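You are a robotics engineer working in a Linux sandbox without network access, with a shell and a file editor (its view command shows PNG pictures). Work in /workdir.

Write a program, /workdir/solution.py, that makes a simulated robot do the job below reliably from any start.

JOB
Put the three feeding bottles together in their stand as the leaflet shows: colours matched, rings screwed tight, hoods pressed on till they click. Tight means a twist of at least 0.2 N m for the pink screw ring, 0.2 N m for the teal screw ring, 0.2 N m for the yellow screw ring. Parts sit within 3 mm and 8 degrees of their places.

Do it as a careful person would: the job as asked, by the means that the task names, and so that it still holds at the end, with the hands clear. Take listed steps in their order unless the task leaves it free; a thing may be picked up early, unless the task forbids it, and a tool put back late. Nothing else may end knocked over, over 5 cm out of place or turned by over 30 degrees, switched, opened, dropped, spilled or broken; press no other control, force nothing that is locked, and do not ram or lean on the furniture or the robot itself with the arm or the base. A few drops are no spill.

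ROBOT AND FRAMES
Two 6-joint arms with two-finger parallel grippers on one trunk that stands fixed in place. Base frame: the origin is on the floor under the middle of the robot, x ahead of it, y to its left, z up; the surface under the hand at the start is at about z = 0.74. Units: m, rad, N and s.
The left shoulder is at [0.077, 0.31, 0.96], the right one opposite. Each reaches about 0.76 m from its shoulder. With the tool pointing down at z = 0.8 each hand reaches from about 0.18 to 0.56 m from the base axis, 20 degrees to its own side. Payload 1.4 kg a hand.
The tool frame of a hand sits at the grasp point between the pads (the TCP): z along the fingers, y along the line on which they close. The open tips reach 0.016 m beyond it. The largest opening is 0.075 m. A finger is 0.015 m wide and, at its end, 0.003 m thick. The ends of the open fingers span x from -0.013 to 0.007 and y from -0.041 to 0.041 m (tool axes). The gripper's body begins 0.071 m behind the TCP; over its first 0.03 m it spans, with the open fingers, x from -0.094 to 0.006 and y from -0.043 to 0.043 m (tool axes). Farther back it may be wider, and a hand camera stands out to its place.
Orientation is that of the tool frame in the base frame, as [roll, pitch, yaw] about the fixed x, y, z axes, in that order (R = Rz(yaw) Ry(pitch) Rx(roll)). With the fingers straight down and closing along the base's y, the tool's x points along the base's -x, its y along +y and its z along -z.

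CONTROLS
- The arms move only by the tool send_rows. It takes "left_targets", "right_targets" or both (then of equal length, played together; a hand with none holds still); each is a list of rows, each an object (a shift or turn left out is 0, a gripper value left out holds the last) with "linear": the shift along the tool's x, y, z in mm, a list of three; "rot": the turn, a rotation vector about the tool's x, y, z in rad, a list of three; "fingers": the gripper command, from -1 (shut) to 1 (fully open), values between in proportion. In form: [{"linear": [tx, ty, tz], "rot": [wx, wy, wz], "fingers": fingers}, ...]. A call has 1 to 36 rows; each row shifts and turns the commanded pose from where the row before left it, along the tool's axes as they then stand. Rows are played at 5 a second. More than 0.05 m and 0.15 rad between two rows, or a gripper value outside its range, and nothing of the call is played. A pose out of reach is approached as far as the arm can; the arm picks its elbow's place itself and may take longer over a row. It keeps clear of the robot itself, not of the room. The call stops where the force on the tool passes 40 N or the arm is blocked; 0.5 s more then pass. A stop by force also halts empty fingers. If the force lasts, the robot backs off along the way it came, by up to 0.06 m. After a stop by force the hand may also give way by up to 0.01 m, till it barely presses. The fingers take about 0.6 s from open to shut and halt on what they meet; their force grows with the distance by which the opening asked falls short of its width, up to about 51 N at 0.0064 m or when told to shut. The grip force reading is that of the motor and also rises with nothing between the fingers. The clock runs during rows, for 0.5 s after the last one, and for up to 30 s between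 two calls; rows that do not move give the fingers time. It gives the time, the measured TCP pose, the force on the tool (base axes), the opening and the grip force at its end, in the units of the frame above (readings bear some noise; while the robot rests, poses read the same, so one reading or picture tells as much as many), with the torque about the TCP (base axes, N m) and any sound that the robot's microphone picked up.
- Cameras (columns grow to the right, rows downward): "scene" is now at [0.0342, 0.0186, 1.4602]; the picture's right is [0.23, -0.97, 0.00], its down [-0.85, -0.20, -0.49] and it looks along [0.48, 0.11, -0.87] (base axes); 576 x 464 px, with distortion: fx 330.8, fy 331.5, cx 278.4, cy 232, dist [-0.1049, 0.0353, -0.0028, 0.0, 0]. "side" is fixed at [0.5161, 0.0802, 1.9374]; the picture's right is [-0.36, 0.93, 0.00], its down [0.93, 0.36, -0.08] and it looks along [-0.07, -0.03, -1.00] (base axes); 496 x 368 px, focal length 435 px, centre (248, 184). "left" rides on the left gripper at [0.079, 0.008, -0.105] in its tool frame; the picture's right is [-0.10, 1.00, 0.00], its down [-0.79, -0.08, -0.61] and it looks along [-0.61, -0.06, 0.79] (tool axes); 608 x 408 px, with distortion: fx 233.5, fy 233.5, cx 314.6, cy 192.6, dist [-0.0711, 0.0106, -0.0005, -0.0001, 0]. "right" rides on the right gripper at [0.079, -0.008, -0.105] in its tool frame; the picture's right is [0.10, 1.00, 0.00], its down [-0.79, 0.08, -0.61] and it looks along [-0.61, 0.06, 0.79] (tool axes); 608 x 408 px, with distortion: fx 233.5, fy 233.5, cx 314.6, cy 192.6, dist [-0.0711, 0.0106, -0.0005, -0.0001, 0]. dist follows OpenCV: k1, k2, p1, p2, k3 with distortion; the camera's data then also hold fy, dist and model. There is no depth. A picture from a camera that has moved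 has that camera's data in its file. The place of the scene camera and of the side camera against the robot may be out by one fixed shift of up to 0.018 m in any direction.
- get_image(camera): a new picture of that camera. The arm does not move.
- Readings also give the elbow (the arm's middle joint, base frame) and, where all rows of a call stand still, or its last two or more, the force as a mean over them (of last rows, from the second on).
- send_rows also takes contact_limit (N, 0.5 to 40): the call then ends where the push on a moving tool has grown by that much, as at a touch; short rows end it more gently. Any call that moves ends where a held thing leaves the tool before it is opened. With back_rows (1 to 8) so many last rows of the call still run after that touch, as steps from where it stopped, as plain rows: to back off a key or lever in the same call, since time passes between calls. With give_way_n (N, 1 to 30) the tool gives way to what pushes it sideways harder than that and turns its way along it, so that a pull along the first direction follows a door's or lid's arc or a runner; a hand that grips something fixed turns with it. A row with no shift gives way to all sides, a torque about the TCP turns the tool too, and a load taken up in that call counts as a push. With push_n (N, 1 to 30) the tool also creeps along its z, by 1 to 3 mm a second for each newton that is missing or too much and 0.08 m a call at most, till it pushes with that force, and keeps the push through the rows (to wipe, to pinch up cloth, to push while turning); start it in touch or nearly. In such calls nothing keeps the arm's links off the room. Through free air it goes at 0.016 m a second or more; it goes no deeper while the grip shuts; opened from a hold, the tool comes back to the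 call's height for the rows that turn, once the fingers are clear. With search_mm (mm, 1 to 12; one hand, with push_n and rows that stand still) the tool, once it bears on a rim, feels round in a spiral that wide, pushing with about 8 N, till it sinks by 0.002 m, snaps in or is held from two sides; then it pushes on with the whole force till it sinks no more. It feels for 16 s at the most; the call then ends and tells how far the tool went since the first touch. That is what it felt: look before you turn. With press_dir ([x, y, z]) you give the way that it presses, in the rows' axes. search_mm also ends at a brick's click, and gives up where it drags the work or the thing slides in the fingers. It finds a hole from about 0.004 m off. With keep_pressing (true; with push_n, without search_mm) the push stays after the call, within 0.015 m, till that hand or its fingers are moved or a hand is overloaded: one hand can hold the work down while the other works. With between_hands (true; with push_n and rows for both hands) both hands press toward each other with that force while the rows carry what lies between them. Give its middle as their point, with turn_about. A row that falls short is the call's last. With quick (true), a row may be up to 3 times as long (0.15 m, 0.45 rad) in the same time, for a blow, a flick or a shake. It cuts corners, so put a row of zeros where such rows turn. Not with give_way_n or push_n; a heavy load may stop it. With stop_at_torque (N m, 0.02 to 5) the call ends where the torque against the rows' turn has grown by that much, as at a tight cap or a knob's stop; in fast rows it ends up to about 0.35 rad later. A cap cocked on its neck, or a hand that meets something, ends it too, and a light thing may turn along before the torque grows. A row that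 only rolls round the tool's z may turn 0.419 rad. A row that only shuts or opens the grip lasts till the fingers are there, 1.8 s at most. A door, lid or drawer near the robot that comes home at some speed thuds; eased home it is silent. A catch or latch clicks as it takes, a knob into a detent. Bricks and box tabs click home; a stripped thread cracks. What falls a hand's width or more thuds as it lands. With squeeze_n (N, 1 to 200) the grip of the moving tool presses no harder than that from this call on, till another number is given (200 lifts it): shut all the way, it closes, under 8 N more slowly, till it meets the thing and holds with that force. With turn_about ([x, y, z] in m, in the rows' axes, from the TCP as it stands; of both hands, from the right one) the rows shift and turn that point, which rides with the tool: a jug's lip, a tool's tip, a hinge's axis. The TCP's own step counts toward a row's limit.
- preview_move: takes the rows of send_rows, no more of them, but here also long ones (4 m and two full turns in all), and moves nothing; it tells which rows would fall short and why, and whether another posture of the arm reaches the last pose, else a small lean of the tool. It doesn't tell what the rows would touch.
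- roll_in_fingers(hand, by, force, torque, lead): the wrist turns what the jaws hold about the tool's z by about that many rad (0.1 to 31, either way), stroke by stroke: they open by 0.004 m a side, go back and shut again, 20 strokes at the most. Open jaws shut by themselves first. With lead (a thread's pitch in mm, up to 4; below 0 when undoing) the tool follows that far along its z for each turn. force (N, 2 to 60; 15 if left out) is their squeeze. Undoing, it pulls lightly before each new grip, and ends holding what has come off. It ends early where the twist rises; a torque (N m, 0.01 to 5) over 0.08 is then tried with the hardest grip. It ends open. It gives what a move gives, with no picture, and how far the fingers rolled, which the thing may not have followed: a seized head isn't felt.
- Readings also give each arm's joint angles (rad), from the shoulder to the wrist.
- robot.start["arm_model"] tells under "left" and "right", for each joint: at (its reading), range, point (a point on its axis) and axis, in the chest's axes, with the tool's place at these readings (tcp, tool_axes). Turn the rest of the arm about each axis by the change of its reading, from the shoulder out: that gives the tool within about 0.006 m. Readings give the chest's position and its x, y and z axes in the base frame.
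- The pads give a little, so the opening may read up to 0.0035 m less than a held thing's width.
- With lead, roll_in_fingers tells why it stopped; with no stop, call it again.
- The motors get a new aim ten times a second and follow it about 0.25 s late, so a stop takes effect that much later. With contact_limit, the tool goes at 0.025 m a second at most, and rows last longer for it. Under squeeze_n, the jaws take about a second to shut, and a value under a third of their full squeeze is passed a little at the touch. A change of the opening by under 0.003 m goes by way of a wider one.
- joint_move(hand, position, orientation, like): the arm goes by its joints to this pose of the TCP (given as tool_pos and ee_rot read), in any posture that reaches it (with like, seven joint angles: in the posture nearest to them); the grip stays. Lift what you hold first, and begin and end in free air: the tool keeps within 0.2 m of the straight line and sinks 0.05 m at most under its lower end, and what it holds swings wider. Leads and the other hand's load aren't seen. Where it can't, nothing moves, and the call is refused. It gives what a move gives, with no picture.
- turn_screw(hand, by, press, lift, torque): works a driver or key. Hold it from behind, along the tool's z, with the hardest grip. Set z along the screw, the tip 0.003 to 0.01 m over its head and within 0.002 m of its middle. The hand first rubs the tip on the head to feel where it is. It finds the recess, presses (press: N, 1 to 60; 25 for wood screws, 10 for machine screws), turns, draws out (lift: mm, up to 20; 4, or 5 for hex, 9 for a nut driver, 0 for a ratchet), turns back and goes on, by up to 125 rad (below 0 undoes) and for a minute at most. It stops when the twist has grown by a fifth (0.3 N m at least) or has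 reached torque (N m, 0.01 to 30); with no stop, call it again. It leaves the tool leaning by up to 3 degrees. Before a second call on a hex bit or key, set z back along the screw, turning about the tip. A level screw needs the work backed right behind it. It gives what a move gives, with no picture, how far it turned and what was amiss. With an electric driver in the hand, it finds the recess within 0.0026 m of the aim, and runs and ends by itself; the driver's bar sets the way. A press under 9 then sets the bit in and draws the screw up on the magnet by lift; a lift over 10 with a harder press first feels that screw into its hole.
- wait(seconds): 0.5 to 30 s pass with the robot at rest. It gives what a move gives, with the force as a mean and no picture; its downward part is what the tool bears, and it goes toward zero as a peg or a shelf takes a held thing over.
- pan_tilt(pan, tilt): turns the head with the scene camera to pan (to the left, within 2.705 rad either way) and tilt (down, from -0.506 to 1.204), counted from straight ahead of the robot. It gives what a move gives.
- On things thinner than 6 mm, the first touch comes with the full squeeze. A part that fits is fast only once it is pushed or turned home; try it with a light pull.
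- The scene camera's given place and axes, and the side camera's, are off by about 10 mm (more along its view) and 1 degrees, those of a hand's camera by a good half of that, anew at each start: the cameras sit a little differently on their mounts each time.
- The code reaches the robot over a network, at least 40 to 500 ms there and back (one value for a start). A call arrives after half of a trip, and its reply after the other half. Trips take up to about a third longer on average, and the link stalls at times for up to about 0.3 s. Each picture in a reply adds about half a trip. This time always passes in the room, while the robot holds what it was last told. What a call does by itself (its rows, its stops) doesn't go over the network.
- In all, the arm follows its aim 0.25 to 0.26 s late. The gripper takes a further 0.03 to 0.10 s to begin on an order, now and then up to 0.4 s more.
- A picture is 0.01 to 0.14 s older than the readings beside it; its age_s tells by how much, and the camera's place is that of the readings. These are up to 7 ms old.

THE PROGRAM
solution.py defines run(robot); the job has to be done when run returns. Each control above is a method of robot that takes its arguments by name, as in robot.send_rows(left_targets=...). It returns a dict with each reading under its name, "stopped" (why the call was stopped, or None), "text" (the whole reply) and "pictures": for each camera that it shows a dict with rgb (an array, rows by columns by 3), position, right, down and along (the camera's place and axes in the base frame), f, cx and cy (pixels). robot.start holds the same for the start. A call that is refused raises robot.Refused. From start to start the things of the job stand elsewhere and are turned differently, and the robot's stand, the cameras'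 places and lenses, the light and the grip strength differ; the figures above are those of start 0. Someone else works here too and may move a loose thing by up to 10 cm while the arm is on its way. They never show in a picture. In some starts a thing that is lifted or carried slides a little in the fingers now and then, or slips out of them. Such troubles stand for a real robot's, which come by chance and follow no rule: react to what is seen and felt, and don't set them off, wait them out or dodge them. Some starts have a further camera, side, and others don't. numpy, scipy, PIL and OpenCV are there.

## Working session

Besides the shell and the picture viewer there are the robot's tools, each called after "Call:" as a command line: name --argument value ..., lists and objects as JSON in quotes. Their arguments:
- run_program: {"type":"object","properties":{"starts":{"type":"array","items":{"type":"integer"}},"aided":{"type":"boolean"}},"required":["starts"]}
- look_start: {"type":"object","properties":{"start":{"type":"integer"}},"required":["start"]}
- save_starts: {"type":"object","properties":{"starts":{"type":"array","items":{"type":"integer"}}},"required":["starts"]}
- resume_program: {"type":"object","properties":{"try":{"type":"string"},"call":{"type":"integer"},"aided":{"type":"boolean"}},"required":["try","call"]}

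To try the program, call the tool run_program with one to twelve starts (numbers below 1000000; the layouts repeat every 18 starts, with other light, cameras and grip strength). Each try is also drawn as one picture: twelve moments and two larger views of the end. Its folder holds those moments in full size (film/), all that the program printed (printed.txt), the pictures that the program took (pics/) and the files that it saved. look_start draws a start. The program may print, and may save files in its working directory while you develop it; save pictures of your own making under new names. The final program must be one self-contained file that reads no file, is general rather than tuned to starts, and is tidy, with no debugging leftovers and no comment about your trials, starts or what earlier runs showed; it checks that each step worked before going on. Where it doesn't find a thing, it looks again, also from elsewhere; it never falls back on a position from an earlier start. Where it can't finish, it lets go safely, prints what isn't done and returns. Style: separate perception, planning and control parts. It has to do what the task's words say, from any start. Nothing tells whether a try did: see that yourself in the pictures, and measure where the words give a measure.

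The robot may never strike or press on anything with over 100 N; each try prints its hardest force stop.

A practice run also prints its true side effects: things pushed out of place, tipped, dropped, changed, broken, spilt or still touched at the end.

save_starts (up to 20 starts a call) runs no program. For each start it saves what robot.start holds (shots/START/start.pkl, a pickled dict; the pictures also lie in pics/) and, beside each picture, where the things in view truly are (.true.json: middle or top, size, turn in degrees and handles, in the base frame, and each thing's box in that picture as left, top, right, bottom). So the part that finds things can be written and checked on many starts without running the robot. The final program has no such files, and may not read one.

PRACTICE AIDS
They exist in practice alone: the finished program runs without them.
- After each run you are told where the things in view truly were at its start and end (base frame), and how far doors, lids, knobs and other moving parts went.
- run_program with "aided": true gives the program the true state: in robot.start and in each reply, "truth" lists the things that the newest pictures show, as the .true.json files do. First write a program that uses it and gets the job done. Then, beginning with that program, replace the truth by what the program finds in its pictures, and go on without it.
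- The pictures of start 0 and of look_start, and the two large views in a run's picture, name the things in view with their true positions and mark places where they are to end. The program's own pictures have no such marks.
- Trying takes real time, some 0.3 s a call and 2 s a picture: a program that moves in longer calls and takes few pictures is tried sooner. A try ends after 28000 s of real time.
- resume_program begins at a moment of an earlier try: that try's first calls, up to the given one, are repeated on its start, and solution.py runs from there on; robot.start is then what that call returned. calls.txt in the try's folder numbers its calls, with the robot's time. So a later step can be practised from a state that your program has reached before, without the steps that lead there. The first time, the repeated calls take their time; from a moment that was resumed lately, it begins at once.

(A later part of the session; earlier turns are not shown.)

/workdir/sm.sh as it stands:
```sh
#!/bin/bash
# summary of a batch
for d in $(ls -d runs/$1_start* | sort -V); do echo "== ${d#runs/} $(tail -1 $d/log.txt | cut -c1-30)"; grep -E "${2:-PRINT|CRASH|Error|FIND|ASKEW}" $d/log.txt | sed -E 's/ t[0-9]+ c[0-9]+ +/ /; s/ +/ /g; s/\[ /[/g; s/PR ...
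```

```bash
cd /workdir && cat src/c_plan.py
```

```text
# ======================================================================================
# Planning: collisions
# ======================================================================================

def lattice(xs, ys, zs, step):
    return np.array(list(product(*(np.linspace(a, b, 1 + int(np.ceil((b - a) / step))) for a, b in (xs, ys, zs)))))


def finger_section(z):
    """Back, front and thickness of a finger at a depth along the tool's z, all in millimetres."""
    depths, *columns = np.array(FINGER[::-1]).T
    return [np.interp(z, depths, column) for column in columns]


def hand_cloud():
    """Points on the shut gripper, and the way each one goes as it opens."""
    finger = np.concatenate([lattice((back, front), (0, thickness), (z, z), 16)
                             for z in (16, 12, 6, 0, -7, -15, -24, -31, -38, -46, -54)
                             for back, front, thickness in [finger_section(z)]])
    body = np.concatenate([lattice((-94, 6), (-46, 46), (-70, -70), 20), lattice((20, 60), (-10, 10), (-104, -104), 20),
                           lattice((-9, 15), (-16, 16), (-18, 8), 16) + CAMERA_AT,
                           revolve([(33, z) for z in (-90, -112, -135)], np.arange(8) * np.pi / 4) - 44 * X])
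    sides = np.repeat([0.5, -0.5, 0], [len(finger), len(finger), len(body)])
    return np.r_[finger, finger * (1, -1, 1), body] * MM, sides[:, None] * Y


HAND_CLOUD, HAND_OPENING = hand_cloud()
WRIST_CLOUD = lattice((-35, 110), (-42, 42), (-38, 100), 45) * MM
FOREARM_CLOUD = lattice((60, 210), (-38, 38), (20, 20), 38) * MM
ROOMY = 26 * MM
# one arm waits in this posture while the other works
PARKED = {"left": np.array([0.5, -0.6, 0.1, 0.9, 0, 0]), "right": np.array([0, -0.6, 0.1, 0.9, 0, 0])}


class Terrain:
    """A height map of all that stands still, widened step by step to give rough distances."""

    CELL = 2 * MM
    CORNER = np.array([-0.05, -0.75])
    SIZE = np.array([600, 925])
    WIDENINGS = (1, 1, 2, 3, 5)
    DISTANCES = np.float32([-1, 1 * MM, 3 * MM, 6 * MM, 11 * MM, 19 * MM])
    TRUNK = block((-50, 165), (-500, 500), (0, 850)).points * MM

    def __init__(self, world, leave_out=(), towers=None):
        """With towers, the bottles are taken to stand in their wells already, up to that height."""
        table, half = world.table
        solids = [carry(table, block((-1, 1), (side * half[1], side * 1.5), (0, 2)).points) for side in (-1, 1)]
        for thing in world.things:
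            if thing.known and thing not in leave_out and not isinstance(thing.parent, Tool):
                solids += np.split(carry(thing.pose, thing.shape.points), thing.shape.starts[1:-1])
        if towers:
            solids += [world.well(colour)[:3, 3] * (1, 1, 0) + solid([(0.03, towers)]).points for colour in COLOURS]
        levels = [np.full(self.SIZE, TABLE, np.float32)]
        for points in sorted(solids + [self.TRUNK], key=lambda points: points[:, 2].max()):
            cells = ((points[:, :2] - self.CORNER) / self.CELL * 16).astype(np.int32)[:, ::-1]
            cv2.fillConvexPoly(levels[0], cv2.convexHull(cells), max(points[:, 2].max(), TABLE), shift=4)
        for cells in self.WIDENINGS:
            disc = np.hypot(*np.ogrid[-cells:cells + 1, -cells:cells + 1]) < cells + 0.3
            levels.append(cv2.dilate(levels[-1], disc.view(np.uint8)))
        self.levels = np.stack(levels, -1)

    def heights(self, points):
        cells = np.clip((points[..., :2] - self.CORNER) / self.CELL + 0.5, 0, self.SIZE - 1).astype(np.int32)
        return self.levels[cells[..., 0], cells[..., 1]]

    def clearance(self, points, upward=1.0):
        """The least distance of each cloud of points from the terrain; headroom counts upward times."""
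        headroom = (points[..., 2:].astype(np.float32) - self.heights(points)).min(-2)
        return np.minimum(np.maximum(upward * headroom, self.DISTANCES).min(-1), ROOMY)


# ======================================================================================
# Planning: ways to hold each part
# ======================================================================================

@dataclass(frozen=True)
class Site:
    """A place on a part at which the fingers may close, in millimetres and degrees."""
    at: tuple
    width: float
    opening: float
    tip: float
    cost: float = 0.0
    seat_tilt: float = -1.0
    turn: float = 0.0
    roll: float = 0.0
    floored: bool = False

    @property
    def contact(self):
        """The site as seen from the tool."""
        return np.array([-2, 0, 16 - self.tip]) * MM

    @property
    def frame(self):
        return shift(np.array(self.at) * MM) @ spin(Z, self.turn * DEG) @ spin(X, self.roll * DEG)

    def squared(self, pose):
        """A part's pose from the tool once the pads have centred it and turned it square to themselves."""
        site = pose @ self.frame
        squaring = about(site[:3, 3], small_move(np.r_[0, 0, 0, np.cross(site[:3, 1], Y)]))
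        return shift(-site[1, 3] * Y) @ squaring @ pose

    def grasp(self, tilt):
        """The tool's pose on the part. Its tips pass the site by tip; if floored, they go no lower when tilted."""
        corners = np.array([(x, 0, z) for z, *xs, _ in FINGER[:3] for x in xs]) * MM - self.contact
        lift = self.floored * max((corners @ (np.sin(tilt), 0, np.cos(tilt))).max() - self.tip * MM, 0)
        ahead = self.floored * 2.5 * MM * np.sin(tilt)
        return self.frame @ shift((ahead, 0, lift)) @ spin(Y, -tilt) @ DOWN @ shift(-self.contact)

    def fouls(self, points):
        """Whether points of the part, given from the tool, meet the gripper anywhere but at the pads."""
        x, y, z = points.T / MM
        back, front, thickness = finger_section(z)
        beside = (abs(y) > self.width / 2 + 2) & (abs(y) < self.opening / 2 + thickness + 2)
        return (((beside | (z < -48)) & (z < 17.5) & (x > back - 1.5) & (x < front + 1.5)).any()
                or norm(points / MM - CAMERA_AT).min() < 22)


SITES = {
    "bottle": [Site((0, 0, 26), 55, 75, tip=16, seat_tilt=100),
               Site((0, 0, 52), 42.6, 66, tip=8, cost=2, seat_tilt=100, floored=True)],
    "collar": [*(Site((0, 0, 23.5), 56, 75, tip=8, cost=abs(turn) / 30, seat_tilt=60, turn=turn)
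                 for turn in range(-30, 31, 15)),
               *(Site((0, 0, 23.5), 56, 66, tip=5, cost=2.5, seat_tilt=60, turn=turn) for turn in (-57, -46, 46, 57)),
               *(Site((48, 0, 17), 8, 30, tip=8, cost=4, seat_tilt=75, turn=turn) for turn in (0, 180)),
               *(Site((49.8, 0, -7.7), 9, 22, tip=6, cost=4, seat_tilt=90, turn=90 * side, roll=16 * side) for side in (-1, 1)),
               *(Site((radius * np.cos(angle * DEG), radius * np.sin(angle * DEG), 23.5), width, 26, tip=6, cost=3,
                      turn=angle + side, roll=roll) for angle in (45, 68, 90, 112, 135) for side in (-90, 90)
                 for roll, radius, width in ((-90, 25, 7), (0, 24, 9), (90, 25, 7)))],
    "straw": [Site((0, 0, 30), 41.4, 62, tip=10, seat_tilt=100),
              Site((0, 0, 30), 41.4, 52, tip=7, cost=2, seat_tilt=100),
              Site((0, 0, 37), 26.5, 42, tip=4, cost=5, seat_tilt=60, floored=True),
              *(Site((0, 0, height), 6.8, 26, tip=6, cost=cost) for height, cost in ((6, 3), (-5, 4))),
              *(Site((0, 11, 30), 21, 38, tip=5, cost=4, turn=90 + roll, roll=roll) for roll in (-90, 90))],
    "teat": [Site((0, 0, -8.5), 35.6, 58, tip=7.5, seat_tilt=66, floored=True),
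             Site((0, 0, 12.5), 12.4, 36, tip=6, cost=3, floored=True)],
    "ring": [Site((0, 0, -0.5), 56.6, 75, tip=6, seat_tilt=48, floored=True),
             Site((0, 0, -0.5), 56.6, 66, tip=6, cost=2, seat_tilt=48, floored=True)],
    "hood": [Site((0, 0, -8), 54, 75, tip=10, seat_tilt=42, floored=True),
             Site((0, 0, 6), 52.6, 75, tip=10, cost=2, floored=True)],
}
SQUEEZE = {"bottle": 40, "collar": 40, "straw": 15, "teat": 12, "ring": 30, "hood": 30}


def symmetries(kind):
    """The turns that leave a part looking the same."""
    return spin(Z, np.linspace(0, 2 * np.pi, 2 if kind == "collar" else 48, endpoint=False))


Holds = namedtuple("Holds", "sites poses costs seatable")


@lru_cache(None)
def holds(kind):
    """All holds on a kind of part; poses[hold, turn] runs over the part's symmetries."""
    mix = np.random.default_rng(0)
    body = np.concatenate([mix.dirichlet(np.full(len(piece.points), 1 / len(piece.points)), 400) @ piece.points
                           for piece in SHAPES[kind].pieces])
    found = [(site, site.grasp(tilt * DEG), site.cost + (tilt / 60) ** 2, abs(tilt) <= site.seat_tilt)
             for site in SITES[kind] for tilt in range(-132, 133, 12 if site.roll or site.cost > 2.5 and kind == "collar" else 6)]
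    sites, poses, costs, seatable = zip(*[hold for hold in found if not hold[0].fouls(carry(inv(hold[1]), body))])
    return Holds(sites, symmetries(kind) @ np.array(poses)[:, None], np.array(costs), np.array(seatable))


# ======================================================================================
# Planning: grasps, relays, views and paths
# ======================================================================================

class Trouble(Exception):
    """A step did not work out; the job looks again and tries anew."""


def backed_off(tools, distance):
    """Tool pose(s) raised in the plane of the pads."""
    way = Z - tools[..., 2, 1, None] * tools[..., :3, 1]
    return shift(distance * way / norm(way)[..., None]) @ tools


def posture_cost(joints):
    """Grows as joint readings near their ends, a straight elbow or a locked wrist; infinite past them."""
    spare = np.minimum(joints - JOINT_LOW, JOINT_HIGH - joints).min(-1)
    bend, side = joints[..., 2] - STRAIGHT_ELBOW, abs(joints[..., 4])
    cost = (2 * ramp(spare, 0.3, 0.05) ** 2 + 2.5 * ramp(bend, 0.6, 0.15) ** 2 + 3 * ramp(side, 0.3, 1.4) ** 2
            + 0.15 * joints[..., 5] ** 2 + 3 * ramp(joints[..., 1], -0.3, -0.9))
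    return np.where((spare > 0.04) & (side < 1.4) & (abs(joints[..., 0]) < 1.45), cost, np.inf)


def densify(joints, step):
    way = np.r_[0, np.cumsum(abs(np.diff(joints, axis=0)).max(1))]
    return resample(joints, way, np.linspace(0, way[-1], 2 + int(way[-1] / step)))


def press_limit(joints, wrench=PRESS):
    """How hard an arm can press before its command leads it so far that it counts as blocked."""
    tools = link_frames(joints)[:, -1, :3, 3]
    led = link_frames(joints + yielding(joints, tools, 15 * wrench))[:, -1, :3, 3]
    return 15 * GREATEST_LEAD / norm(led - tools)


def wedging(centre, side, share=1.0):
    """The motion that leans a bottle to a side, on the edge of its bottom, until it wedges in its well."""
    edge = centre * (1, 1, 0) + (TABLE + 6 * MM) * Z + 26.4 * MM * side
    return about(edge, spin(np.cross(Z, side), share * 6.5 * DEG))


def holding(side, press, moment=0.0):
    """The force that presses a leant bottle onto the edge of its bottom, and the moment that wedges it."""
    return np.r_[press * (0.1 * side - Z), moment * np.cross(Z, side)]


GREATEST_LEAD = 0.085
STROKE_OPENING = 0.07
Stroke = namedtuple("Stroke", "merit hand start angle press side")


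class Planner:
    def __init__(self, world):
        self.world = world
        self.random = np.random.default_rng(1)

    def clearance(self, terrain, hand, joints, gap, upward=1.0, load=None):
        """How far the arm, with its load, stays from everything else at each of several postures."""
        frames = self.world.tools[hand].frames(joints)
        gripper = carry(frames[:, 6], HAND_CLOUD + np.reshape(gap, (-1, 1, 1)) * HAND_OPENING)
        clouds = [gripper, carry(frames[:, 3], WRIST_CLOUD), carry(frames[:, 2], FOREARM_CLOUD)]
        if load is not None:
            clouds.append(carry(frames[:, 6] @ load.local, load.shape.points[:: 1 + len(load.shape.points) // 120]))
        other = HANDS[hand == "left"]
        own, others = frames[:, 2:, None, :3, 3], self.world.tools[other].frames(PARKED[other])[:, :3, 3]
        from_self = np.minimum(norm(own - others).min((1, 2)) - 0.15, frames[:, 3:, 0, 3].min(1) - 0.11)
        return np.minimum(terrain.clearance(np.concatenate(clouds, 1), upward), from_self)

    def costs(self, terrain, hand, tools, gaps, lift=0.03):
        """What it costs to bring the open fingers to each tool pose and to lift them away again."""
        tool, layout = self.world.tools[hand], tools.shape[:-2]
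        tools, gaps = tools.reshape(-1, 4, 4), np.broadcast_to(gaps, layout).ravel()
        out = np.where((abs(tools[:, 2, 1]) < 0.75) & (tools[:, 2, 2] < 0.2), 6 * tools[:, 2, 1] ** 2, np.inf)
        for weight, distance in ((1.0, 0.0), (0.3, lift)):
            chosen = np.flatnonzero(np.isfinite(out))
            joints = tool.solve(backed_off(tools[chosen], distance))
            out[chosen] += weight * posture_cost(joints - tool.offset)
            joints, chosen = joints[np.isfinite(out[chosen])], chosen[np.isfinite(out[chosen])]
            for first in range(0, len(chosen), 500):
                batch = slice(first, first + 500)
                room = self.clearance(terrain, hand, joints[batch], gaps[chosen[batch]], upward=4.0)
                out[chosen[batch]] += np.where(room > 2 * MM, weight * 1.5 * (ROOMY / np.maximum(room, MM) - 1), np.inf)
        return out.reshape(layout)

    def relay_poses(self, terrain, part, tilts):
        """Poses in which a part could be set down on free table, to be taken up anew."""
        def free(points, level):
            return (terrain.heights(points)[..., level] < TABLE + MM) & (self.world.inside_table(points) > 0.015)

        spots = lattice((0.24, 0.62), (-0.4, 0.75), (TABLE, TABLE), 0.012)
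        spots = spots[free(spots, 5)]
        around = revolve([(radius, 0) for radius in (0.04, 0.055, 0.07, 0.09)], np.arange(24) * np.pi / 12)
        merits = free(spots[:, None] + around, 2).mean(1) - np.maximum(*(norm(spots - base) for base in ARM_BASE.values()))
        poses = []
        for tilt in tilts:
            yaws = np.arange(0, 360 if tilt else 360 / len(symmetries(part.kind)), 45)
            for rest in spin(Z, yaws * DEG) @ spin(X, tilt * DEG):
                points = carry(rest, part.shape.points)
                merit = np.where(free(spots[:, None] + points[:: len(points) // 60], 4).all(1), merits, -np.inf)
                for _ in range(3 if len(yaws) > 1 else 6):
                    if np.isfinite(merit.max()):
                        spot = spots[np.argmax(merit)]
                        poses.append(shift(spot - points[:, 2].min() * Z) @ rest)
                        merit[norm(spots - spot) < 0.09] = -np.inf
        return np.reshape(poses, (-1, 4, 4))

    def nearest_rest(self, hand, part, gap):
        """The most nearly upright pose in which a held part can touch down on free table."""
        terrain = Terrain(self.world)
        poses = combine(self.relay_poses(terrain, part, range(0, 181, 15)), symmetries(part.kind)[::1 + 2 * (part.kind != "collar")])
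        costs = self.costs(terrain, hand, poses @ inv(part.local), gap)
        if not np.isfinite(costs).any():
            raise Trouble(f"no place to put the {part}")
        return poses[np.argmin(costs + 20 * tilt_of(poses))]

    def open_view(self, hand, load):
        """Where a hand's camera shows neither its own gripper nor its load."""
        camera, gripper = self.world.cameras[hand], self.world.grippers[hand]
        hidden = (~camera.picture.valid).astype(np.uint8)
        for thing in filter(None, (gripper, load)):
            for patch in sketch(camera.picture, thing.shape, None, inv(camera.local) @ thing.local):
                cv2.fillConvexPoly(hidden, patch.pixels.astype(np.int32), 1)
        hidden[[0, -1]] = hidden[:, [0, -1]] = 1
        return ~grow(hidden.view(bool), 10)

    def view(self, hand, points, gap, load=None, near=None, subject=(), distance=0.17, used=()):
        """Joints at which a hand's camera sees points from a distance: near a tool pose, away from the eyes used."""
        tool, camera, uniform = self.world.tools[hand], self.world.cameras[hand], self.random.uniform
        centre, count = points.mean(0), 1500
        heading = np.arctan2(*(centre - ARM_BASE[hand])[1::-1])
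        tools = (shift(centre + uniform((-0.17, -0.17, distance - 0.15), (0.17, 0.17, distance + 0.03), (count, 3)))
                 @ spin(Z, heading + uniform(-2, 2, count)) @ spin(Y, uniform(-1.1, 0.3, count))
                 @ spin(X, uniform(-0.5, 0.5, count)) @ DOWN)
        if near is not None:
            tools = np.r_[tools, shift(uniform((-0.08, -0.08, 0.01), (0.08, 0.08, 0.13), (count, 3))) @ near
                          @ spin(X, uniform(-0.3, 0.3, count)) @ spin(Y, uniform(-0.3, 0.3, count))]
        joints = tool.solve(tools)
        costs = 0.15 * posture_cost(joints - tool.offset) + (0.5 * norm(joints - tool.joints) if near is None
                                                             else 2 * norm(joints - np.nan_to_num(tool.solve(near))))
        tools, joints, costs = (values[np.isfinite(costs)] for values in (tools, joints, costs))
        eyes = (tools @ camera.local)[:, None, :3, 3]
        shown = pick_pixels(self.open_view(hand, load), camera.picture.to_pixels(carry(inv(tools @ camera.local), points)))
        rays = points + np.linspace(0.05, 0.8, 16)[:, None, None, None] * (eyes - points)
        shown &= (rays[..., 2] > Terrain(self.world, subject).heights(rays)[..., 0]).all(0)
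        costs += 8 * (1 - shown.mean(1)) + 3 * abs(norm(eyes[:, 0] - centre) / distance - 1)
        for eye in used:
            costs += 3 * ramp(norm(eyes[:, 0] - eye), 0.12, 0.02)
        best = np.argsort(costs)[:400]
        room = self.clearance(Terrain(self.world), hand, joints[best], gap, load=load)
        if not (room > 0.018).any():
            raise Trouble("no free view")
        return joints[best[room > 0.018][0]]

    def path(self, hand, goal, gap, load=None):
        """Closely spaced joints from here to a goal: straight if that is free, else up, across and down."""
        tool, terrain = self.world.tools[hand], Terrain(self.world)

        def climb(joints, height, stray):
            pose = tool.frames(joints)[-1]
            *drift, pitch = stray * self.random.normal((-0.02, 0, 0, -0.3), (0.05, 0.05, 0, 0.35))
            rises = np.arange(0, height - pose[2, 3], 0.015)[1:, None]
            pitching = about(pose[:3, 3], spin(spin(Z, joints[0])[:3, 1], pitch * ramp(rises[:, 0], 0, 0.12)))
            steps = tool.solve(shift(rises * Z + ramp(rises, 0.03, 0.12) * drift) @ pitching @ pose)
            steps = steps[np.isfinite(steps).all(1)] - tool.offset
            return np.vstack([joints, np.clip(steps, JOINT_LOW + 0.04, JOINT_HIGH - 0.04) + tool.offset])

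        # a load is carried low, so that it does not fall far if it slips
        heights = np.arange(min(tool.position[2], tool.frames(goal)[-1, 2, 3], 1.0), 1.13, 0.025)
        trials = sorted(product(heights, range(8)), key=lambda trial: trial[0] + (0.012 if load else 0.3) * trial[1])
        best = np.inf, np.inf, None
        for count, (height, variant) in enumerate(trials):
            joints = densify(np.r_[climb(tool.joints, height, variant > 0), climb(goal, height, variant > 0)[::-1]], 0.025)
            room = self.clearance(terrain, hand, joints, gap, load=load)
            way = np.r_[0, np.cumsum(norm(np.diff(tool.frames(joints)[:, -1, :3, 3], axis=0)))]
            lack = (np.minimum(ROOMY, np.minimum(room[0] + 0.3 * way, room[-1] + 0.3 * (way[-1] - way))) - room).max()
            best = min(best, (way[-1] + 50 * lack, lack, joints), key=lambda tried: tried[0])
            if best[1] < np.interp(count, (10, 30), (3, 8)) * MM:
                break
        if best[1] > 21 * MM:
            raise Trouble("no free path")
        return best[2]

    def stroke(self, hand, ring, angle, press, side):
        """The best way to turn a ring or hood clockwise by up to an angle, pressed down and leant to a side."""
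        options, tool = holds(ring.kind), self.world.tools[hand]
        usable = options.seatable & np.array([site is SITES[ring.kind][0] for site in options.sites])
        tools = shift(ring.position) @ options.poses[usable, ::-1]
        terrain, leant = Terrain(self.world, self.world.parts_at(ring.pose)), wedging(ring.position, side) @ tools
        costs = self.costs(terrain, hand, np.array([tools, leant]), STROKE_OPENING).max(0)
        costs += 6 * (tools[..., :3, 1] @ np.cross(Z, side)) ** 2
        strength = np.zeros(costs.shape)
        strength[costs < 14] = press_limit(tool.solve(leant[costs < 14]), holding(side, 1))
        step, best = 2 * np.pi / tools.shape[1], Stroke(-np.inf, hand, None, 0, 0, side)
        weakest, dearest = strength, costs
        for steps in range(1, 1 + min(int(np.ceil(angle / step)), 26)):
            jump = norm(tool.solve(np.roll(tools, -steps, 1)) - tool.solve(np.roll(tools, 1 - steps, 1))) > 0.45
            weakest = np.minimum(weakest, np.roll(strength, -steps, 1)) * ~jump
            dearest = np.maximum(dearest, np.roll(costs, -steps, 1))
            turn = min(steps * step, angle)
            merit = np.where(weakest > 0, np.log(turn) + 3 * np.minimum(weakest / press, 1) - 0.08 * dearest, -np.inf)
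            index = np.unravel_index(np.argmax(merit), merit.shape)
            if merit[index] > best.merit:
                start = shift(-ring.position) @ tools[index]
                best = Stroke(merit[index], hand, start, turn, min(weakest[index], press), side)
        return best


Pick = namedtuple("Pick", "cost hand site grasp")


class Route:
    """The cheapest way of a part to its seat: straight there, or set down on the table and taken anew."""

    RELAY_COST = 5.0
    SKEWS = [(x * DEG, z * DEG) for x in range(-30, 31, 10) for z in range(-30, 31, 10) if 0 < np.hypot(x, z) < 33]

    def __init__(self, planner, part, seat, when="now"):
        """When is "now", "later" (once the earlier steps are done) or "early" (to a relay that will be in reach later)."""
        self.planner, self.part, self.seat, self.holds = planner, part, seat, holds(part.kind)
        world, self.early = planner.world, when == "early"
        gone = [part] + [other for other in world.parts if when == "later" and STEPS.index(other.kind) < STEPS.index(part.kind)]
        towers = None if when == "now" else max(seat[2, 3] + part.shape.points[:, 2].max(), TABLE + 0.13)
        self.around_relays = Terrain(world, gone, towers)
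        self.terrain = Terrain(world, gone) if self.early else self.around_relays
        self.around_seat = Terrain(world, gone + world.parts_at(seat))
        self.gaps = np.array([[site.opening * MM] for site in self.holds.sites])
        self.entry = ENTRIES[part.kind].clear
        self.seating = {hand: self._reach(self.around_seat, hand, seat[None], self.holds.seatable, lift=self.entry)[0]
                        for hand in HANDS}

    def _reach(self, terrain, hand, poses, wanted=slice(None), stride=1, **options):
        """The cost of each hold on the part at each of its poses."""
        out = np.full((len(poses), len(self.gaps)), np.inf)
        tools = poses[:, None, None] @ self.holds.poses[wanted, ::stride]
        out[:, wanted] = self.planner.costs(terrain, hand, tools, self.gaps[wanted], **options).min(2)
        return out

    @cached_property
    def relays(self):
        """The relay poses, the cost from each to the seat, and for each hand the cost onward from each hold."""
        poses = self.planner.relay_poses(self.around_relays, self.part, [rest[0] for rest in usual_rests(self.part.kind)])
        shaky = (self.part.kind == "collar") & (tilt_of(poses) < 0.5)
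        reach = {hand: self._reach(self.around_relays, hand, poses, stride=1 if self.part.kind == "collar" else 3)
                 for hand in HANDS}
        onward = self.seating
        for _ in range(2):
            rest = np.min([(reach[hand] + self.holds.costs + onward[hand]).min(1) for hand in HANDS], 0)
            rest += self.RELAY_COST * (1 + 2 * shaky)
            onward = {hand: np.vstack([self.seating[hand], reach[hand] + rest[:, None]]).min(0) for hand in HANDS}
        if self.early:
            onward = {hand: (reach[hand] + rest[:, None]).min(0, initial=np.inf) for hand in HANDS}
        return poses, rest, onward

    def picks(self, skews):
        """For each hand and skew: the best grasp of each hold on the part where it lies, and its cost."""
        contacts = np.array([[site.contact] for site in self.holds.sites])
        widths = np.array([[site.width * MM] for site in self.holds.sites])
        for hand, (x, z) in product(HANDS, skews):
            if norm(self.part.position - ARM_BASE[hand]) < 0.85:
                grasps = self.holds.poses @ about(contacts, spin(X, x) @ spin(Z, z))
                tools = self.part.pose @ grasps
                costs = self.planner.costs(self.terrain, hand, tools, self.gaps) + self.holds.costs[:, None] + 20 * np.hypot(x, z)
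                if self.planner.world.parts_at(self.part.pose):
                    costs += np.minimum(self.planner.costs(self.terrain, hand, tools, widths), 25)
                for tool in self.part.tried_grasps:
                    costs += 4 * ramp(np.linalg.norm(tools - tool, axis=(2, 3)), 0.7, 0.2)
                yield hand, grasps[np.arange(len(grasps)), costs.argmin(1)], costs.min(1)

    def best_pick(self, ready=None):
        def cheapest(onward):
            found = [Pick(np.inf, None, None, None)]
            for hand, grasps, costs in picks:
                total = costs + onward[hand] - 2 * (hand == ready)
                found.append(Pick(total.min(), hand, self.holds.sites[total.argmin()], grasps[total.argmin()]))
            return min(found, key=lambda pick: pick.cost)

        def easiest():
            return min((costs.min() for *_, costs in picks), default=np.inf)

        picks = list(self.picks([(0, 0)]))
        if easiest() > 11:
            picks += self.picks(self.SKEWS)
        direct = cheapest(self.seating)
        return cheapest(self.relays[2]) if self.early or direct.cost > easiest() + self.RELAY_COST + 2 else direct

    def best_goal(self, hand, site):
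        """Where to take the part as it lies in the hand: a pose, and whether that is its seat."""
        def cheapest(terrain, poses, extra, **options):
            poses = poses[:, None] @ symmetries(self.part.kind)
            costs = self.planner.costs(terrain, hand, poses @ inv(self.part.local), site.opening * MM, **options) + extra
            return (costs.min(), poses.reshape(-1, 4, 4)[np.argmin(costs)]) if costs.size else (np.inf, None)

        fit_to_seat = site.seat_tilt > 0 and np.pi - tilt_of(self.part.local) < (site.seat_tilt + 10) * DEG
        seated = cheapest(self.around_seat, self.seat[None], 0 if fit_to_seat and not self.early else np.inf, lift=self.entry)
        relayed = cheapest(self.terrain, self.relays[0], self.relays[1][:, None]) if seated[0] > self.RELAY_COST + 2 else seated
        if min(seated[0], relayed[0]) == np.inf:
            return self.planner.nearest_rest(hand, self.part, site.opening * MM), False
        return (seated[1], True) if seated[0] <= relayed[0] else (relayed[1], False)
```

```bash
cd /workdir && cat src/d_control.py; ./sm.sh 039 "PRINT|CRASH|Error" 130 20
```

```text
# ======================================================================================
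# Control
# ======================================================================================

class Link:
    """The robot's controls; every reading is passed on to the world."""

    def __init__(self, robot, world):
        self.robot, self.world, self.readings = robot, world, robot.start
        world.follow(robot.start)

    def call(self, control, **arguments):
        try:
            reply = getattr(self.robot, control)(**arguments)
        except self.robot.Refused as refusal:
            raise Trouble(f"{control} was refused: {refusal}") from None
        if "left_tool_pos" in reply:
            self.readings = reply
            self.world.follow(reply)
        return reply

    def picture(self, camera):
        return self.world.develop(camera, self.call("get_image", camera=camera)["pictures"][camera])


class Arm:
    """One arm. Poses and joints are the true ones; the command leads them by what friction holds back."""

    ROWS_PER_CALL = 36
    WIDEST = 0.075
    # how far the commands usually lead the joints as they go backward and forward
    LEADS = np.array([[-4, -9, -15, -5, -8, -12], [4, 14, 2, 9, 8, 3]]) * 1e-3

    def __init__(self, link, hand):
        self.link, self.hand, self.tool = link, hand, link.world.tools[hand]
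        self.command, self.command_known = self.tool.reading, False
        self.leads = self.LEADS
        self.load = self.site = None
        self.heard_click = False

    @property
    def gap(self):
        return self.link.readings[self.hand + "_finger_gap"]

    @property
    def force(self):
        return np.array(self.link.readings[self.hand + "_force"])

    def synchronise(self):
        """Set the robot's commanded pose to the measured one, so that it is known."""
        reading, readings = self.tool.reading, self.link.readings
        self.link.call("joint_move", hand=self.hand, position=readings[self.hand + "_tool_pos"],
                       orientation=readings[self.hand + "_ee_rot"], like=readings[self.hand + "_joint angles"])
        self.command, self.command_known = reading, True

    def send(self, commands, fingers=None, **options):
        """Play joint commands as rows; gives why the robot stopped, or None."""
        steps = [self.command]
        for command in np.clip(commands, JOINT_LOW, JOINT_HIGH):
            move = delta_of(inv(link_frames(steps[-1])[-1]) @ link_frames(command)[-1])
            steps += list(np.linspace(steps[-1], command, 2 + int(max(norm(move[:3]) / 0.044, norm(move[3:]) / 0.138)))[1:])
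        poses = link_frames(np.array(steps))[:, -1]
        moves = [delta_of(move) for move in inv(poses[:-1]) @ poses[1:]]
        rows = [{"linear": (move[:3] / MM).round(4).tolist(), "rot": move[3:].round(7).tolist()} for move in moves]
        if fingers is not None:
            rows[-2]["fingers"] = fingers
        for first in range(0, len(rows), self.ROWS_PER_CALL):
            batch = rows[first:first + self.ROWS_PER_CALL]
            reply = self.link.call("send_rows", **{self.hand + "_targets": batch}, **options)
            self.command = self.tool.reading if reply["stopped"] else steps[first + len(batch)]
            self.heard_click |= any(sound in str(reply.get("heard")) for sound in ("snap", "click"))
            self.command_known &= not reply["stopped"]
            self._check_load(reply["stopped"] or "")
            if reply["stopped"]:
                return reply["stopped"]
            if any("out of reach" in key for key in reply):
                self.synchronise()
                raise Trouble(f"the {self.hand} arm fell short")
        return None

    def _check_load(self, stopped):
        """If the grip gave way, shut it anew: the load is either gone, or held too badly to be put on."""
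        if self.load is None or self.gap > 0.3 * self.site.width * MM and "left the tool" not in stopped:
            return
        part, self.load = self.load, None
        self.grip(SQUEEZE[part.kind])
        if self.gap < MM:
            part.lose()
            raise Trouble(f"the {part} slipped out of the fingers")
        self.load, self.site = part, replace(self.site, width=self.gap / MM, seat_tilt=-1)
        part.loosen(part.spread(4, 12, np.zeros(3)))
        raise Trouble(f"the {part} slid in the fingers")

    def _commands(self, path):
        """Commands for a path of true joints, the readings that it should give, and each joint's last direction."""
        side, last, commands = np.zeros(6), self.tool.joints, []
        for joints in path:
            side, last = np.clip(side + (joints - last) / 0.0015, -1, 1), joints
            reading = self.tool.reading_for(joints, np.where(abs(joints - self.tool.joints) > 0.004, side, self.tool.side))
            commands.append(reading + self.leads.mean(0) + side * np.ptp(self.leads, axis=0) / 2)
        return np.array(commands), reading, side

    def follow(self, path, learn=True):
        """Go along true joints; in free air, learn from the miss how far each joint has to be led."""
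        if not np.isfinite(path).all():
            raise Trouble(f"out of the {self.hand} arm's reach")
        commands, reading, side = self._commands(path)
        stopped = self.send(commands)
        if stopped:
            raise Trouble(stopped)
        if learn:
            leads = self.leads + 0.6 * np.clip(reading - self.tool.reading, -0.008, 0.008) * (side == [[-1], [1]])
            self.leads = np.clip(leads, self.LEADS - 0.016, self.LEADS + 0.016)

    def travel(self, path):
        """Follow a long path at full speed, easing in and out."""
        poses = link_frames(path)[:, -1]
        moves = np.array([delta_of(move) for move in inv(poses[:-1]) @ poses[1:]])
        effort = np.max([norm(moves[:, :3]) / 0.035, norm(moves[:, 3:]) / 0.125, abs(np.diff(path, axis=0)).max(1) / 0.125], 0)
        way = np.r_[0, np.cumsum(effort)]
        rows = np.arange(int(way[-1]) + 4)
        speeds = np.minimum(1, np.minimum((rows + 1) / 2.5, (rows[::-1] + 0.5) / 4))
        self.follow(resample(path, way, way[-1] * np.cumsum(speeds) / speeds.sum()), learn=False)
        if not self.command_known or abs(self.command - self.tool.reading).max() > 0.028:
            self.synchronise()

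    def glide(self, *poses, speed=4 * MM, learn=True):
        """Go slowly in straight lines through poses."""
        line, last = [], self.tool.pose
        for pose in poses:
            move = delta_of(inv(last) @ pose)
            count = 1 + int(max(norm(move[:3]), 0.1 * norm(move[3:])) / speed)
            line += [last @ small_move(move * (i + 1) / count) for i in range(count)]
            last = pose
        self.follow(self.tool.solve(np.array(line)), learn)

    def settle(self, pose, point=np.zeros(3), tries=4):
        """Come down to a pose in free air, again and again until a point of the tool is closely there."""
        for attempt in range(tries + 2):
            self.glide(*[backed_off(pose, 8 * MM)] * (attempt > 0), pose)
            miss = (carry(self.tool.pose, point) - carry(pose, point))[0]
            if max(norm(miss[:2]), 0.6 * abs(miss[2])) < (0.9 if attempt < tries - 1 else 3) * MM:
                return
        raise Trouble(f"the {self.hand} hand is held off its aim")

    def push(self, poses, wrenches, point, **options):
        """Go through poses while exerting forces and moments at a point; gives why the robot stopped, or None."""
        path = self.tool.solve(np.array(poses))
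        if not np.isfinite(path).all():
            raise Trouble(f"out of the {self.hand} arm's reach")
        sides = np.clip(np.diff(path, axis=0, prepend=path[:1]) / 0.002, -1, 1)
        readings = np.array([self.tool.reading_for(joints) for joints in path])
        lead = yielding(path, carry(inv(self.tool.parent.pose), point), np.array(wrenches))
        return self.send(readings + lead + self.leads.mean(0) + sides * np.ptp(self.leads, axis=0) / 2, **options)

    def set_fingers(self, opening, **options):
        """Move the fingers, with the command in the middle of the friction so that the arm stays put."""
        self.send([self.tool.reading + self.leads.mean(0)] * 3, fingers=2 * min(opening / self.WIDEST, 1) - 1, **options)

    def grip(self, squeeze):
        self.set_fingers(0, squeeze_n=squeeze)

    def open(self, opening):
        self.load = None
        if abs(self.gap - opening) > MM:
            self.set_fingers(opening)


== 039_start54 852 t1935 c253 END
270 pink straw: the fingers did not close well on the blue straw pick close_on
284 pink straw: the right hand is held off its aim pick close_on settle
522 yellow ring: the yellow ring did not go down into its seat put_on
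852 All three bottles are put together.
== 039_start55 798 t1787 c221 END
332 pink teat: stopped in row 8 (right hand): the arm was blocked (hand on something outside); the commanded pose is now the measu
345 pink teat: the fingers did not close well on the white teat pick close_on
376 pink teat: the left hand is held off its aim pick close_on settle
798 All three bottles are put together.
== 039_start57 804 t1736 c227 END
212 yellow straw: the left arm fell short pick close_on settle glide follow send
373 yellow teat: the white teat did not go down into its seat put_on
752 teal hood: out of the right arm's reach put_on let_go glide follow
804 All three bottles are put together.
== 039_start59 714 t1536 c236 END
190 yellow straw: the blue straw is not where it was pick
651 yellow hood: the right hand is held off its aim pick close_on settle
714 All three bottles are put together.
== 039_start60 732 t1665 c206 END
732 All three bottles are put together.
== 039_start61 982 t1988 c252 END
138 teal collar: the teal collar did not go down into its seat put_on
295 teal straw: the right hand is held off its aim pick close_on settle
404 pink teat: the white teat did not go down into its seat put_on
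982 All three bottles are put together.
== 039_start62 611 t1471 c318 END
196 teal collar: the fingers did not close well on the teal collar pick close_on
279 pink straw: the blue straw slipped out of the fingers pick glide follow send _check_load
305 teal straw: the fingers did not close well on the blue straw pick close_on
311 teal straw: the blue straw is not where it was pick
329 pink straw: the right hand is held off its aim pick close_on settle
342 pink straw: the fingers did not close well on the blue straw pick close_on
356 pink straw: the fingers did not close well on the blue straw pick close_on
371 teal straw: the fingers did not close well on the blue straw pick close_on
385 teal straw: the fingers did not close well on the blue straw pick close_on
398 teal straw: the fingers did not close well on the blue straw pick close_on
414 pink straw: the blue straw slipped out of the fingers set_down hover go travel follow send _check_load
611 Not done: straw of the pink bottle, straw of the teal bottle, teat of the pink bottle, teat of the teal bottle, ring of the pi
== 039_start63 1156 t2320 c333 END
186 pink collar: the fingers did not close well on the pink collar pick close_on
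282 yellow straw: the blue straw slipped out of the fingers aim go travel follow send _check_load
319 pink straw: the blue straw is not where it was pick
342 pink straw: the blue straw slipped out of the fingers put_on hover go travel follow send _check_load
505 teal teat: the right hand is held off its aim set_down settle
591 pink ring: the pink ring did not go down into its seat put_on
744 yellow ring: the yellow ring did not go down into its seat put_on
1097 yellow hood: the yellow hood slipped out of the fingers set_down hover go travel follow send _check_load
1123 yellow hood: the yellow hood slipped out of the fingers set_down hover go travel follow send _check_load
1136 yellow hood: no way to take the yellow hood pick
1142 yellow hood: no way to take the yellow hood pick
1148 yellow hood: no way to take the yellow hood pick
1156 Not done: hood of the yellow bottle, handles of the yellow bottle
== 039_start64 729 t1487 c225 END
729 All three bottles are put together.
== 039_start65 782 t1587 c217 END
782 All three bottles are put together.
== 039_start68 713 t1768 c254 END
233 pink straw: the blue straw is not in its seat check_seated
348 pink straw: the blue straw is not in its seat check_seated
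363 pink straw: the fingers did not close well on the blue straw pick close_on
369 pink straw: the blue straw is not where it was pick
377 pink straw: the blue straw is not where it was pick
435 teal teat: the white teat did not go down into its seat put_on
657 teal hood: the fingers did not close well on the teal hood pick close_on
713 Not done: straw of the pink bottle, teat of the pink bottle, ring of the pink bottle, hood of the pink bottle, handles of the 
== 039_start69 732 t1628 c234 END
174 pink collar: the fingers did not close well on the pink collar pick close_on
288 yellow straw: the fingers did not close well on the blue straw pick close_on
305 yellow straw: the fingers did not close well on the blue straw pick close_on
315 yellow straw: the fingers did not close well on the blue straw pick close_on
327 yellow straw: the fingers did not close well on the blue straw pick close_on
413 pink teat: no way to take the white teat pick
420 pink teat: no way to take the white teat pick
426 pink teat: no way to take the white teat pick
438 pink teat: no way to take the white teat pick
446 pink teat: no way to take the white teat pick
541 yellow ring: the fingers did not close well on the yellow ring pick close_on
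583 yellow ring: the yellow ring did not go down into its seat put_on
732 Not done: teat of the pink bottle, ring of the pink bottle, hood of the pink bottle, handles of the pink bottle
```

```bash
cd /workdir && cat dbg.py | head -150; cat tk.py
```

```text
import sys,resource,time,pickle,os,glob,traceback,json,types
np.set_printoptions(suppress=True,linewidth=220,precision=1)
CFG=json.load(open('/workdir/cfg.json'))
_L=open('log.txt','w');_S=dict(n=0,truth={},job=None,pic=0);os.makedirs('ov',exist_ok=True);os.makedirs('st',exist_ok=True);os.makedirs('tk',exist_ok=True)
def log(*a):
    j=_S['job'];_L.write('%d t%.0f c%.0f '%(_S['n'],j.link.readings['clock'] if j else 0,time.process_time())+' '.join(str(x) for x in a)+'\n');_L.flush()
def print(*a): log('PRINT',*a,*[f.name for f in traceback.extract_tb(sys.exc_info()[2]) if f.name not in('_','<lambda>','work','assemble')])
def tname(t):
    k=t['name'].split()[-1];c=t['name'].split()[0];return k,(c if c in COLOURS else None)
def tru(p):
    T=[t for t in _S['truth'] if tname(t)[0]==p.kind and tname(t)[1] in(None,p.colour)]
    if not T: return '-'
    t=min(T,key=lambda t:norm(p.position-t['centre']));return 'true %s y%d t%d'%((np.array(t['centre'])*1000).round().astype(int),t['yaw'],t['tilt'])
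def desc(p): return '%s %s y%d t%d %s'%(p,p.position*1000,yaw_of(p.pose)/DEG,round(tilt_of(p.pose)/DEG),tru(p))
def hook(cls,name):
    def deco(f):
        o=getattr(cls,name);setattr(cls,name,lambda self,*a,**k:f(o,self,*a,**k))
    return deco
@hook(Link,'call')
def _(o,s,c,**k):
    _S['n']+=1;r=o(s,c,**k)
    if r.get('truth'):
        _S['truth']=r['truth'];_moved(r['truth'])
    for d in r['pictures'].values(): _S['data']=dict(d,rgb=cv2.imencode('.png',np.asarray(d['rgb'],np.uint8))[1])
    ex={a:b for a,b in r.items() if a not in s.robot.start and 'allow' not in a and 'mean' not in a and 'so far' not in a and a!='taken' or a=='heard'}
    if ex: log('   !',ex)
    return r
_K={}
def _moved(T):
    j=_S['job'];held=[a.load for a in j.arms.values() if a.load] if j else []
    for t in T:
        L=_K.setdefault(t['name'],[]);c=np.array(t['centre']);v=lambda t:np.r_[t['centre'],t['tilt']*.0006];many=tname(t)[0] in('straw','teat')
        i=min(range(len(L)),key=lambda i:norm(v(L[i])-v(t))+9*any(u is not t and u['name']==t['name'] and norm(v(u)-v(L[i]))<.003 for u in T),default=None)
        h=any(p.kind==tname(t)[0] and norm(p.position-c)<.02 for p in held)
        if i is None or (many and len(L)<3 and norm(c-L[i]['centre'])>.04 and not h): L.append(t);continue
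        if norm(v(L[i])-v(t))>.0035:
            if not h: log('  MOVED',t['name'],*['%s t%d'%((np.array(u['centre'])*1000).round().astype(int),u['tilt']) for u in(L[i],t)],*[f.name for f in traceback.extract_stack() if f.name not in('_','<lambda>','send','follow','_moved')][-3:])
            L[i]=t
def _ov(W,pic,seen):
    im=pic.rgb.copy();tc=inv(pic.camera.pose)
    for t in W.things:
        if not t.known: continue
        P=[p for p in sketch(pic,t.shape,t.colour,tc@t.pose) if p.colour==t.colour];m=np.zeros(im.shape[:2],np.uint8)
        for p in P: cv2.fillConvexPoly(m,(p.pixels*16).astype(np.int32),1,shift=4)
        e=(m-cv2.erode(m,cv2.getStructuringElement(cv2.MORPH_CROSS,(3,3))))>0;e[::2,::2]=0;e[1::2,1::2]=0;im[e]=(0,0,255) if t in seen else (255,0,0)
    cv2.putText(im,str(_S['n']),(5,20),0,.6,(255,255,255),2);cv2.imwrite('ov/%d.jpg'%_S['n'],im[...,::-1],[1,92])
_F={}
@hook(World,'measure')
def _(o,s,pic,t,*a):
    f=o(s,pic,t,*a);_F[t]=f;return f
@hook(World,'track')
def _(o,s,pic,*a,**k):
    h=[n for n,c in s.cameras.items() if c is pic.camera][0]
    with open('tk/%d.pkl'%_S['n'],'wb') as f: _P(f).dump((s,h,_S['data'],_S['truth']))
    B={h:s.tools[h].position-s.stand.position for h in HANDS};_F.clear();seen=o(s,pic,*a,**k);_ov(s,pic,seen);h=[n for n,c in s.cameras.items() if c is pic.camera][0]
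    log('  look',h,len(seen),'d',(s.tools[h].position-s.stand.position-B[h])*1000 if h in HANDS else '','bad',*['%s(%.1f %.2f %.1f %.0f)'%(str(t).replace(' ','_'),f.in_view,f.support,f.fill,f.surprise) for t,f in _F.items() if not f.good and (f.in_view>.6 or isinstance(t.parent,Tool))],*['HELD %s %s'%(t.local[:3,3]*1000,t.local[:3,2]*57.3) for t in s.parts if isinstance(t.parent,Tool)])
    return seen
@hook(World,'discover')
def _(o,s,*a):
    f=o(s,*a)
    if f: log('  found',*([desc(t) for t in f] if len(f)<6 else [len(f)]))
    return f
@hook(Arm,'settle')
def _(o,s,pose,point=np.zeros(3),**k):
    n=_S['n']
    try: o(s,pose,point,**k)
    finally: log('  settle',_S['n']-n,(carry(s.tool.pose,point)-carry(pose,point))[0]*1000,'F',s.force,desc(s.load) if s.load else '')
@hook(Arm,'glide')
def _(o,s,*P,**k):
    o(s,*P,**k)
    if not k.get('learn',True) and s.load: log('  glide',(s.tool.position-P[-1][:3,3])*1000,'F',s.force,desc(s.load),'gap',s.gap)
@hook(Arm,'grip')
def _(o,s,q):
    p=s.tool.position;o(s,q);log('  grip',s.gap,(s.tool.position-p)*1000)
@hook(Arm,'push')
def _(o,s,P,F,x,**k):
    r=o(s,P,F,x,**k);log('  push',np.array(F[-1]),(s.tool.position-P[-1][:3,3])*1000,'F',s.force,'T',s.link.readings[s.hand+'_wrist_torque'],s.gap);return r
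@hook(Job,'close_on')
def _(o,s,arm,p,k):
    T=p.pose@k.grasp;log(' pick',arm.hand,desc(p),'site',SITES[p.kind].index(k.site),'cost %.1f tilt %d incl %d'%(k.cost,180-tilt_of(T)/DEG,np.arcsin(T[2,1])/DEG),(arm.tool.solve(T)/DEG).round());o(s,arm,p,k)
@hook(Job,'put_on')
def _(o,s,arm,c,g):
    p=arm.load;log(' put',g[:3,3]*1000,'tilt %d'%(180-tilt_of(g@inv(p.local))/DEG),desc(s.bottles[c]) if p.kind!='bottle' else desc(s.world.stand));o(s,arm,c,g);log(' put done',desc(p))
@hook(Job,'set_down')
def _(o,s,arm,g):
    p=arm.load;log(' relay',g[:3,3]*1000);o(s,arm,g);log(' relay done',desc(p))
@hook(Job,'grip_to_turn')
def _(o,s,*a):
    r=o(s,*a);log(' stroke',r[0].hand,'%d deg N %.0f tilt %d'%(r[2].angle/DEG,r[2].press,180-tilt_of(r[1])/DEG),r[2].side[:2] if r[2].side.any() else '',tru(a[0]),tru(s.bottles[a[0].colour]));return r
@hook(Job,'twist')
def _(o,s,p,*a):
    r=o(s,p,*a);log(' twisted %.0f'%(r[0]/DEG),r[1:],'before %.0f'%(s.turned[p.colour]/DEG),tru(p),tru(s.bottles[p.colour]),tru(s.world.stand));return r
@hook(Job,'handle_turn')
def _(o,s,c,*a):
    r=o(s,c,*a);log(' handles %.1f'%(r/DEG),tru(s.world.part('collar',c)));return r
class _P(pickle.Pickler):
    def persistent_id(s,o):
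        if o is _S['robot']: return ('robot',)
        if isinstance(o,type) and globals().get(o.__name__) is o: return ('class',o.__name__)
        if isinstance(o,Shape):
            for k,v in SHAPES.items():
                if v is o: return ('shape',k)
        if isinstance(o,Picture): return ('pic',o.focal,o.centre,o.size,np.packbits(o.valid))
        if isinstance(o,list) and o and isinstance(o[0],Sighting): return ('empty',)
class _U(pickle.Unpickler):
    def persistent_load(s,i):
        if i[0]=='pic':
            p=Picture.__new__(Picture);p.focal,p.centre,p.size=i[1:4];p.valid=np.unpackbits(i[4])[:p.size.prod()].reshape(p.size[::-1]).astype(bool);return p
        return _S['robot'] if i[0]=='robot' else globals()[i[1]] if i[0]=='class' else SHAPES[i[1]] if i[0]=='shape' else []
@hook(Job,'next_task')
def _(o,s,*a):
    r=o(s,*a);log('TASK',desc(r[0]),'->',r[1],'MB',resource.getrusage(0).ru_maxrss//1024);return r
@hook(Job,'prepare')
def _(o,s,k,c):
    with open('st/%d.pkl'%_S['n'],'wb') as f: _P(f).dump(s)
    if k==CFG.get('until') or _S['n']>_S['n0']+CFG.get('calls',9999) or os.path.exists('/workdir/STOP'): raise SystemExit
    return o(s,k,c)
@hook(Job,'bring_forward')
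def _(o,s,p):
    if not _S['n0']: o(s,p)
@hook(Job,'find')
def _(o,s,T):
    log('FIND',[str(t) for t in T if t.lost]);o(s,T)
@hook(World,'seen_askew')
def _(o,s,pic,p):
    r=o(s,pic,p);_ov(s,pic,[t for t in s.things if t is not p or r[0]]);log(' seat',r[0],'%.2f'%_F[p].support,'' if r[1] is None else 'ASKEW %s t%d'%(r[1][:3,3]*1000,tilt_of(r[1])/DEG),desc(p));return r
_M=open('moves.pkl','wb')
@hook(Arm,'send')
def _(o,s,C,*a,**k):
    b=s.tool.reading,s.command,s.leads.copy()
    try: return o(s,C,*a,**k)
    finally: pickle.dump((_S['n'],s.hand,[f.name for f in traceback.extract_stack() if f.name not in('_','<lambda>')][-5:],*b,np.array(C),s.tool.reading,s.force),_M);_M.flush()
@hook(Job,'survey')
def _(o,s):
    if _S['n0']: return
    o(s);log('SURVEY missing',[str(t) for t in s.world.things if t.lost])
@hook(Job,'__init__')
def _(o,s,robot):
    log('ENV',{k:v for k,v in os.environ.items() if 'THREAD' in k},cv2.getNumThreads());cv2.setNumThreads(1);_S.update(robot=robot,n0=0);o(s,robot);_S['job']=s;s.TRIES=CFG.get('tries',s.TRIES)
    if robot.start['clock']>1:
        for run_,n in CFG['resume']:
            j=_U(open(glob.glob('/workdir/runs/%s/st/%d.pkl'%(run_,n))[0],'rb')).load()
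            if norm(np.array(j.link.readings['left_tool_pos'])-robot.start['left_tool_pos'])<.005 and os.getcwd().split('_')[-1]==run_.split('_')[-1]:
                vars(s).update(vars(j));s.TRIES=CFG.get('tries',8);_S['n']=_S['n0']=n;s.link.readings=robot.start;s.world.follow(robot.start);break
        else: log('NO RESUME');raise SystemExit
_run=run
def run(robot):
    try: _run(robot)
    except SystemExit: pass
    except Exception: log('CRASH',traceback.format_exc())
import os;os.environ['OPENBLAS_NUM_THREADS']='1'
import pickle,glob,cv2,numpy as np,sol as S
from sol import *
from dv import grid,showfit,overlay,classes
np.set_printoptions(precision=1,suppress=True,linewidth=200)
class U(pickle.Unpickler):
    def persistent_load(s,i):
        if i[0]=='pic':
            p=Picture.__new__(Picture);p.focal,p.centre,p.size=i[1:4];p.valid=np.unpackbits(i[4])[:p.size.prod()].reshape(p.size[::-1]).astype(bool);return p
        return None if i[0]=='robot' else getattr(S,i[1]) if i[0]=='class' else SHAPES[i[1]] if i[0]=='shape' else []
def rdir(run): return glob.glob('/workdir/runs/'+run.replace('_','_start'))[0]
def calls(run,d='tk'): return sorted(int(f[:-4]) for f in os.listdir(rdir(run)+'/'+d))
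def load(run,n):
    W,h,d,T=U(open(f'{rdir(run)}/tk/{n}.pkl','rb')).load();d['rgb']=cv2.imdecode(d['rgb'],1);return W,W.develop(h,d),T
def job(run,n): return U(open(f'{rdir(run)}/st/{n}.pkl','rb')).load()
def true(p,T):
    L=[t for t in T if t['name'].split()[-1]==p.kind and (t['name'].split()[0] not in COLOURS or t['name'].split()[0]==p.colour)]
    if not L: return None
    t=min(L,key=lambda t:norm(p.position-t['centre']));return shift(t['centre'])@spin(Z,t['yaw']*DEG)@spin(X,t['tilt']*DEG)
```

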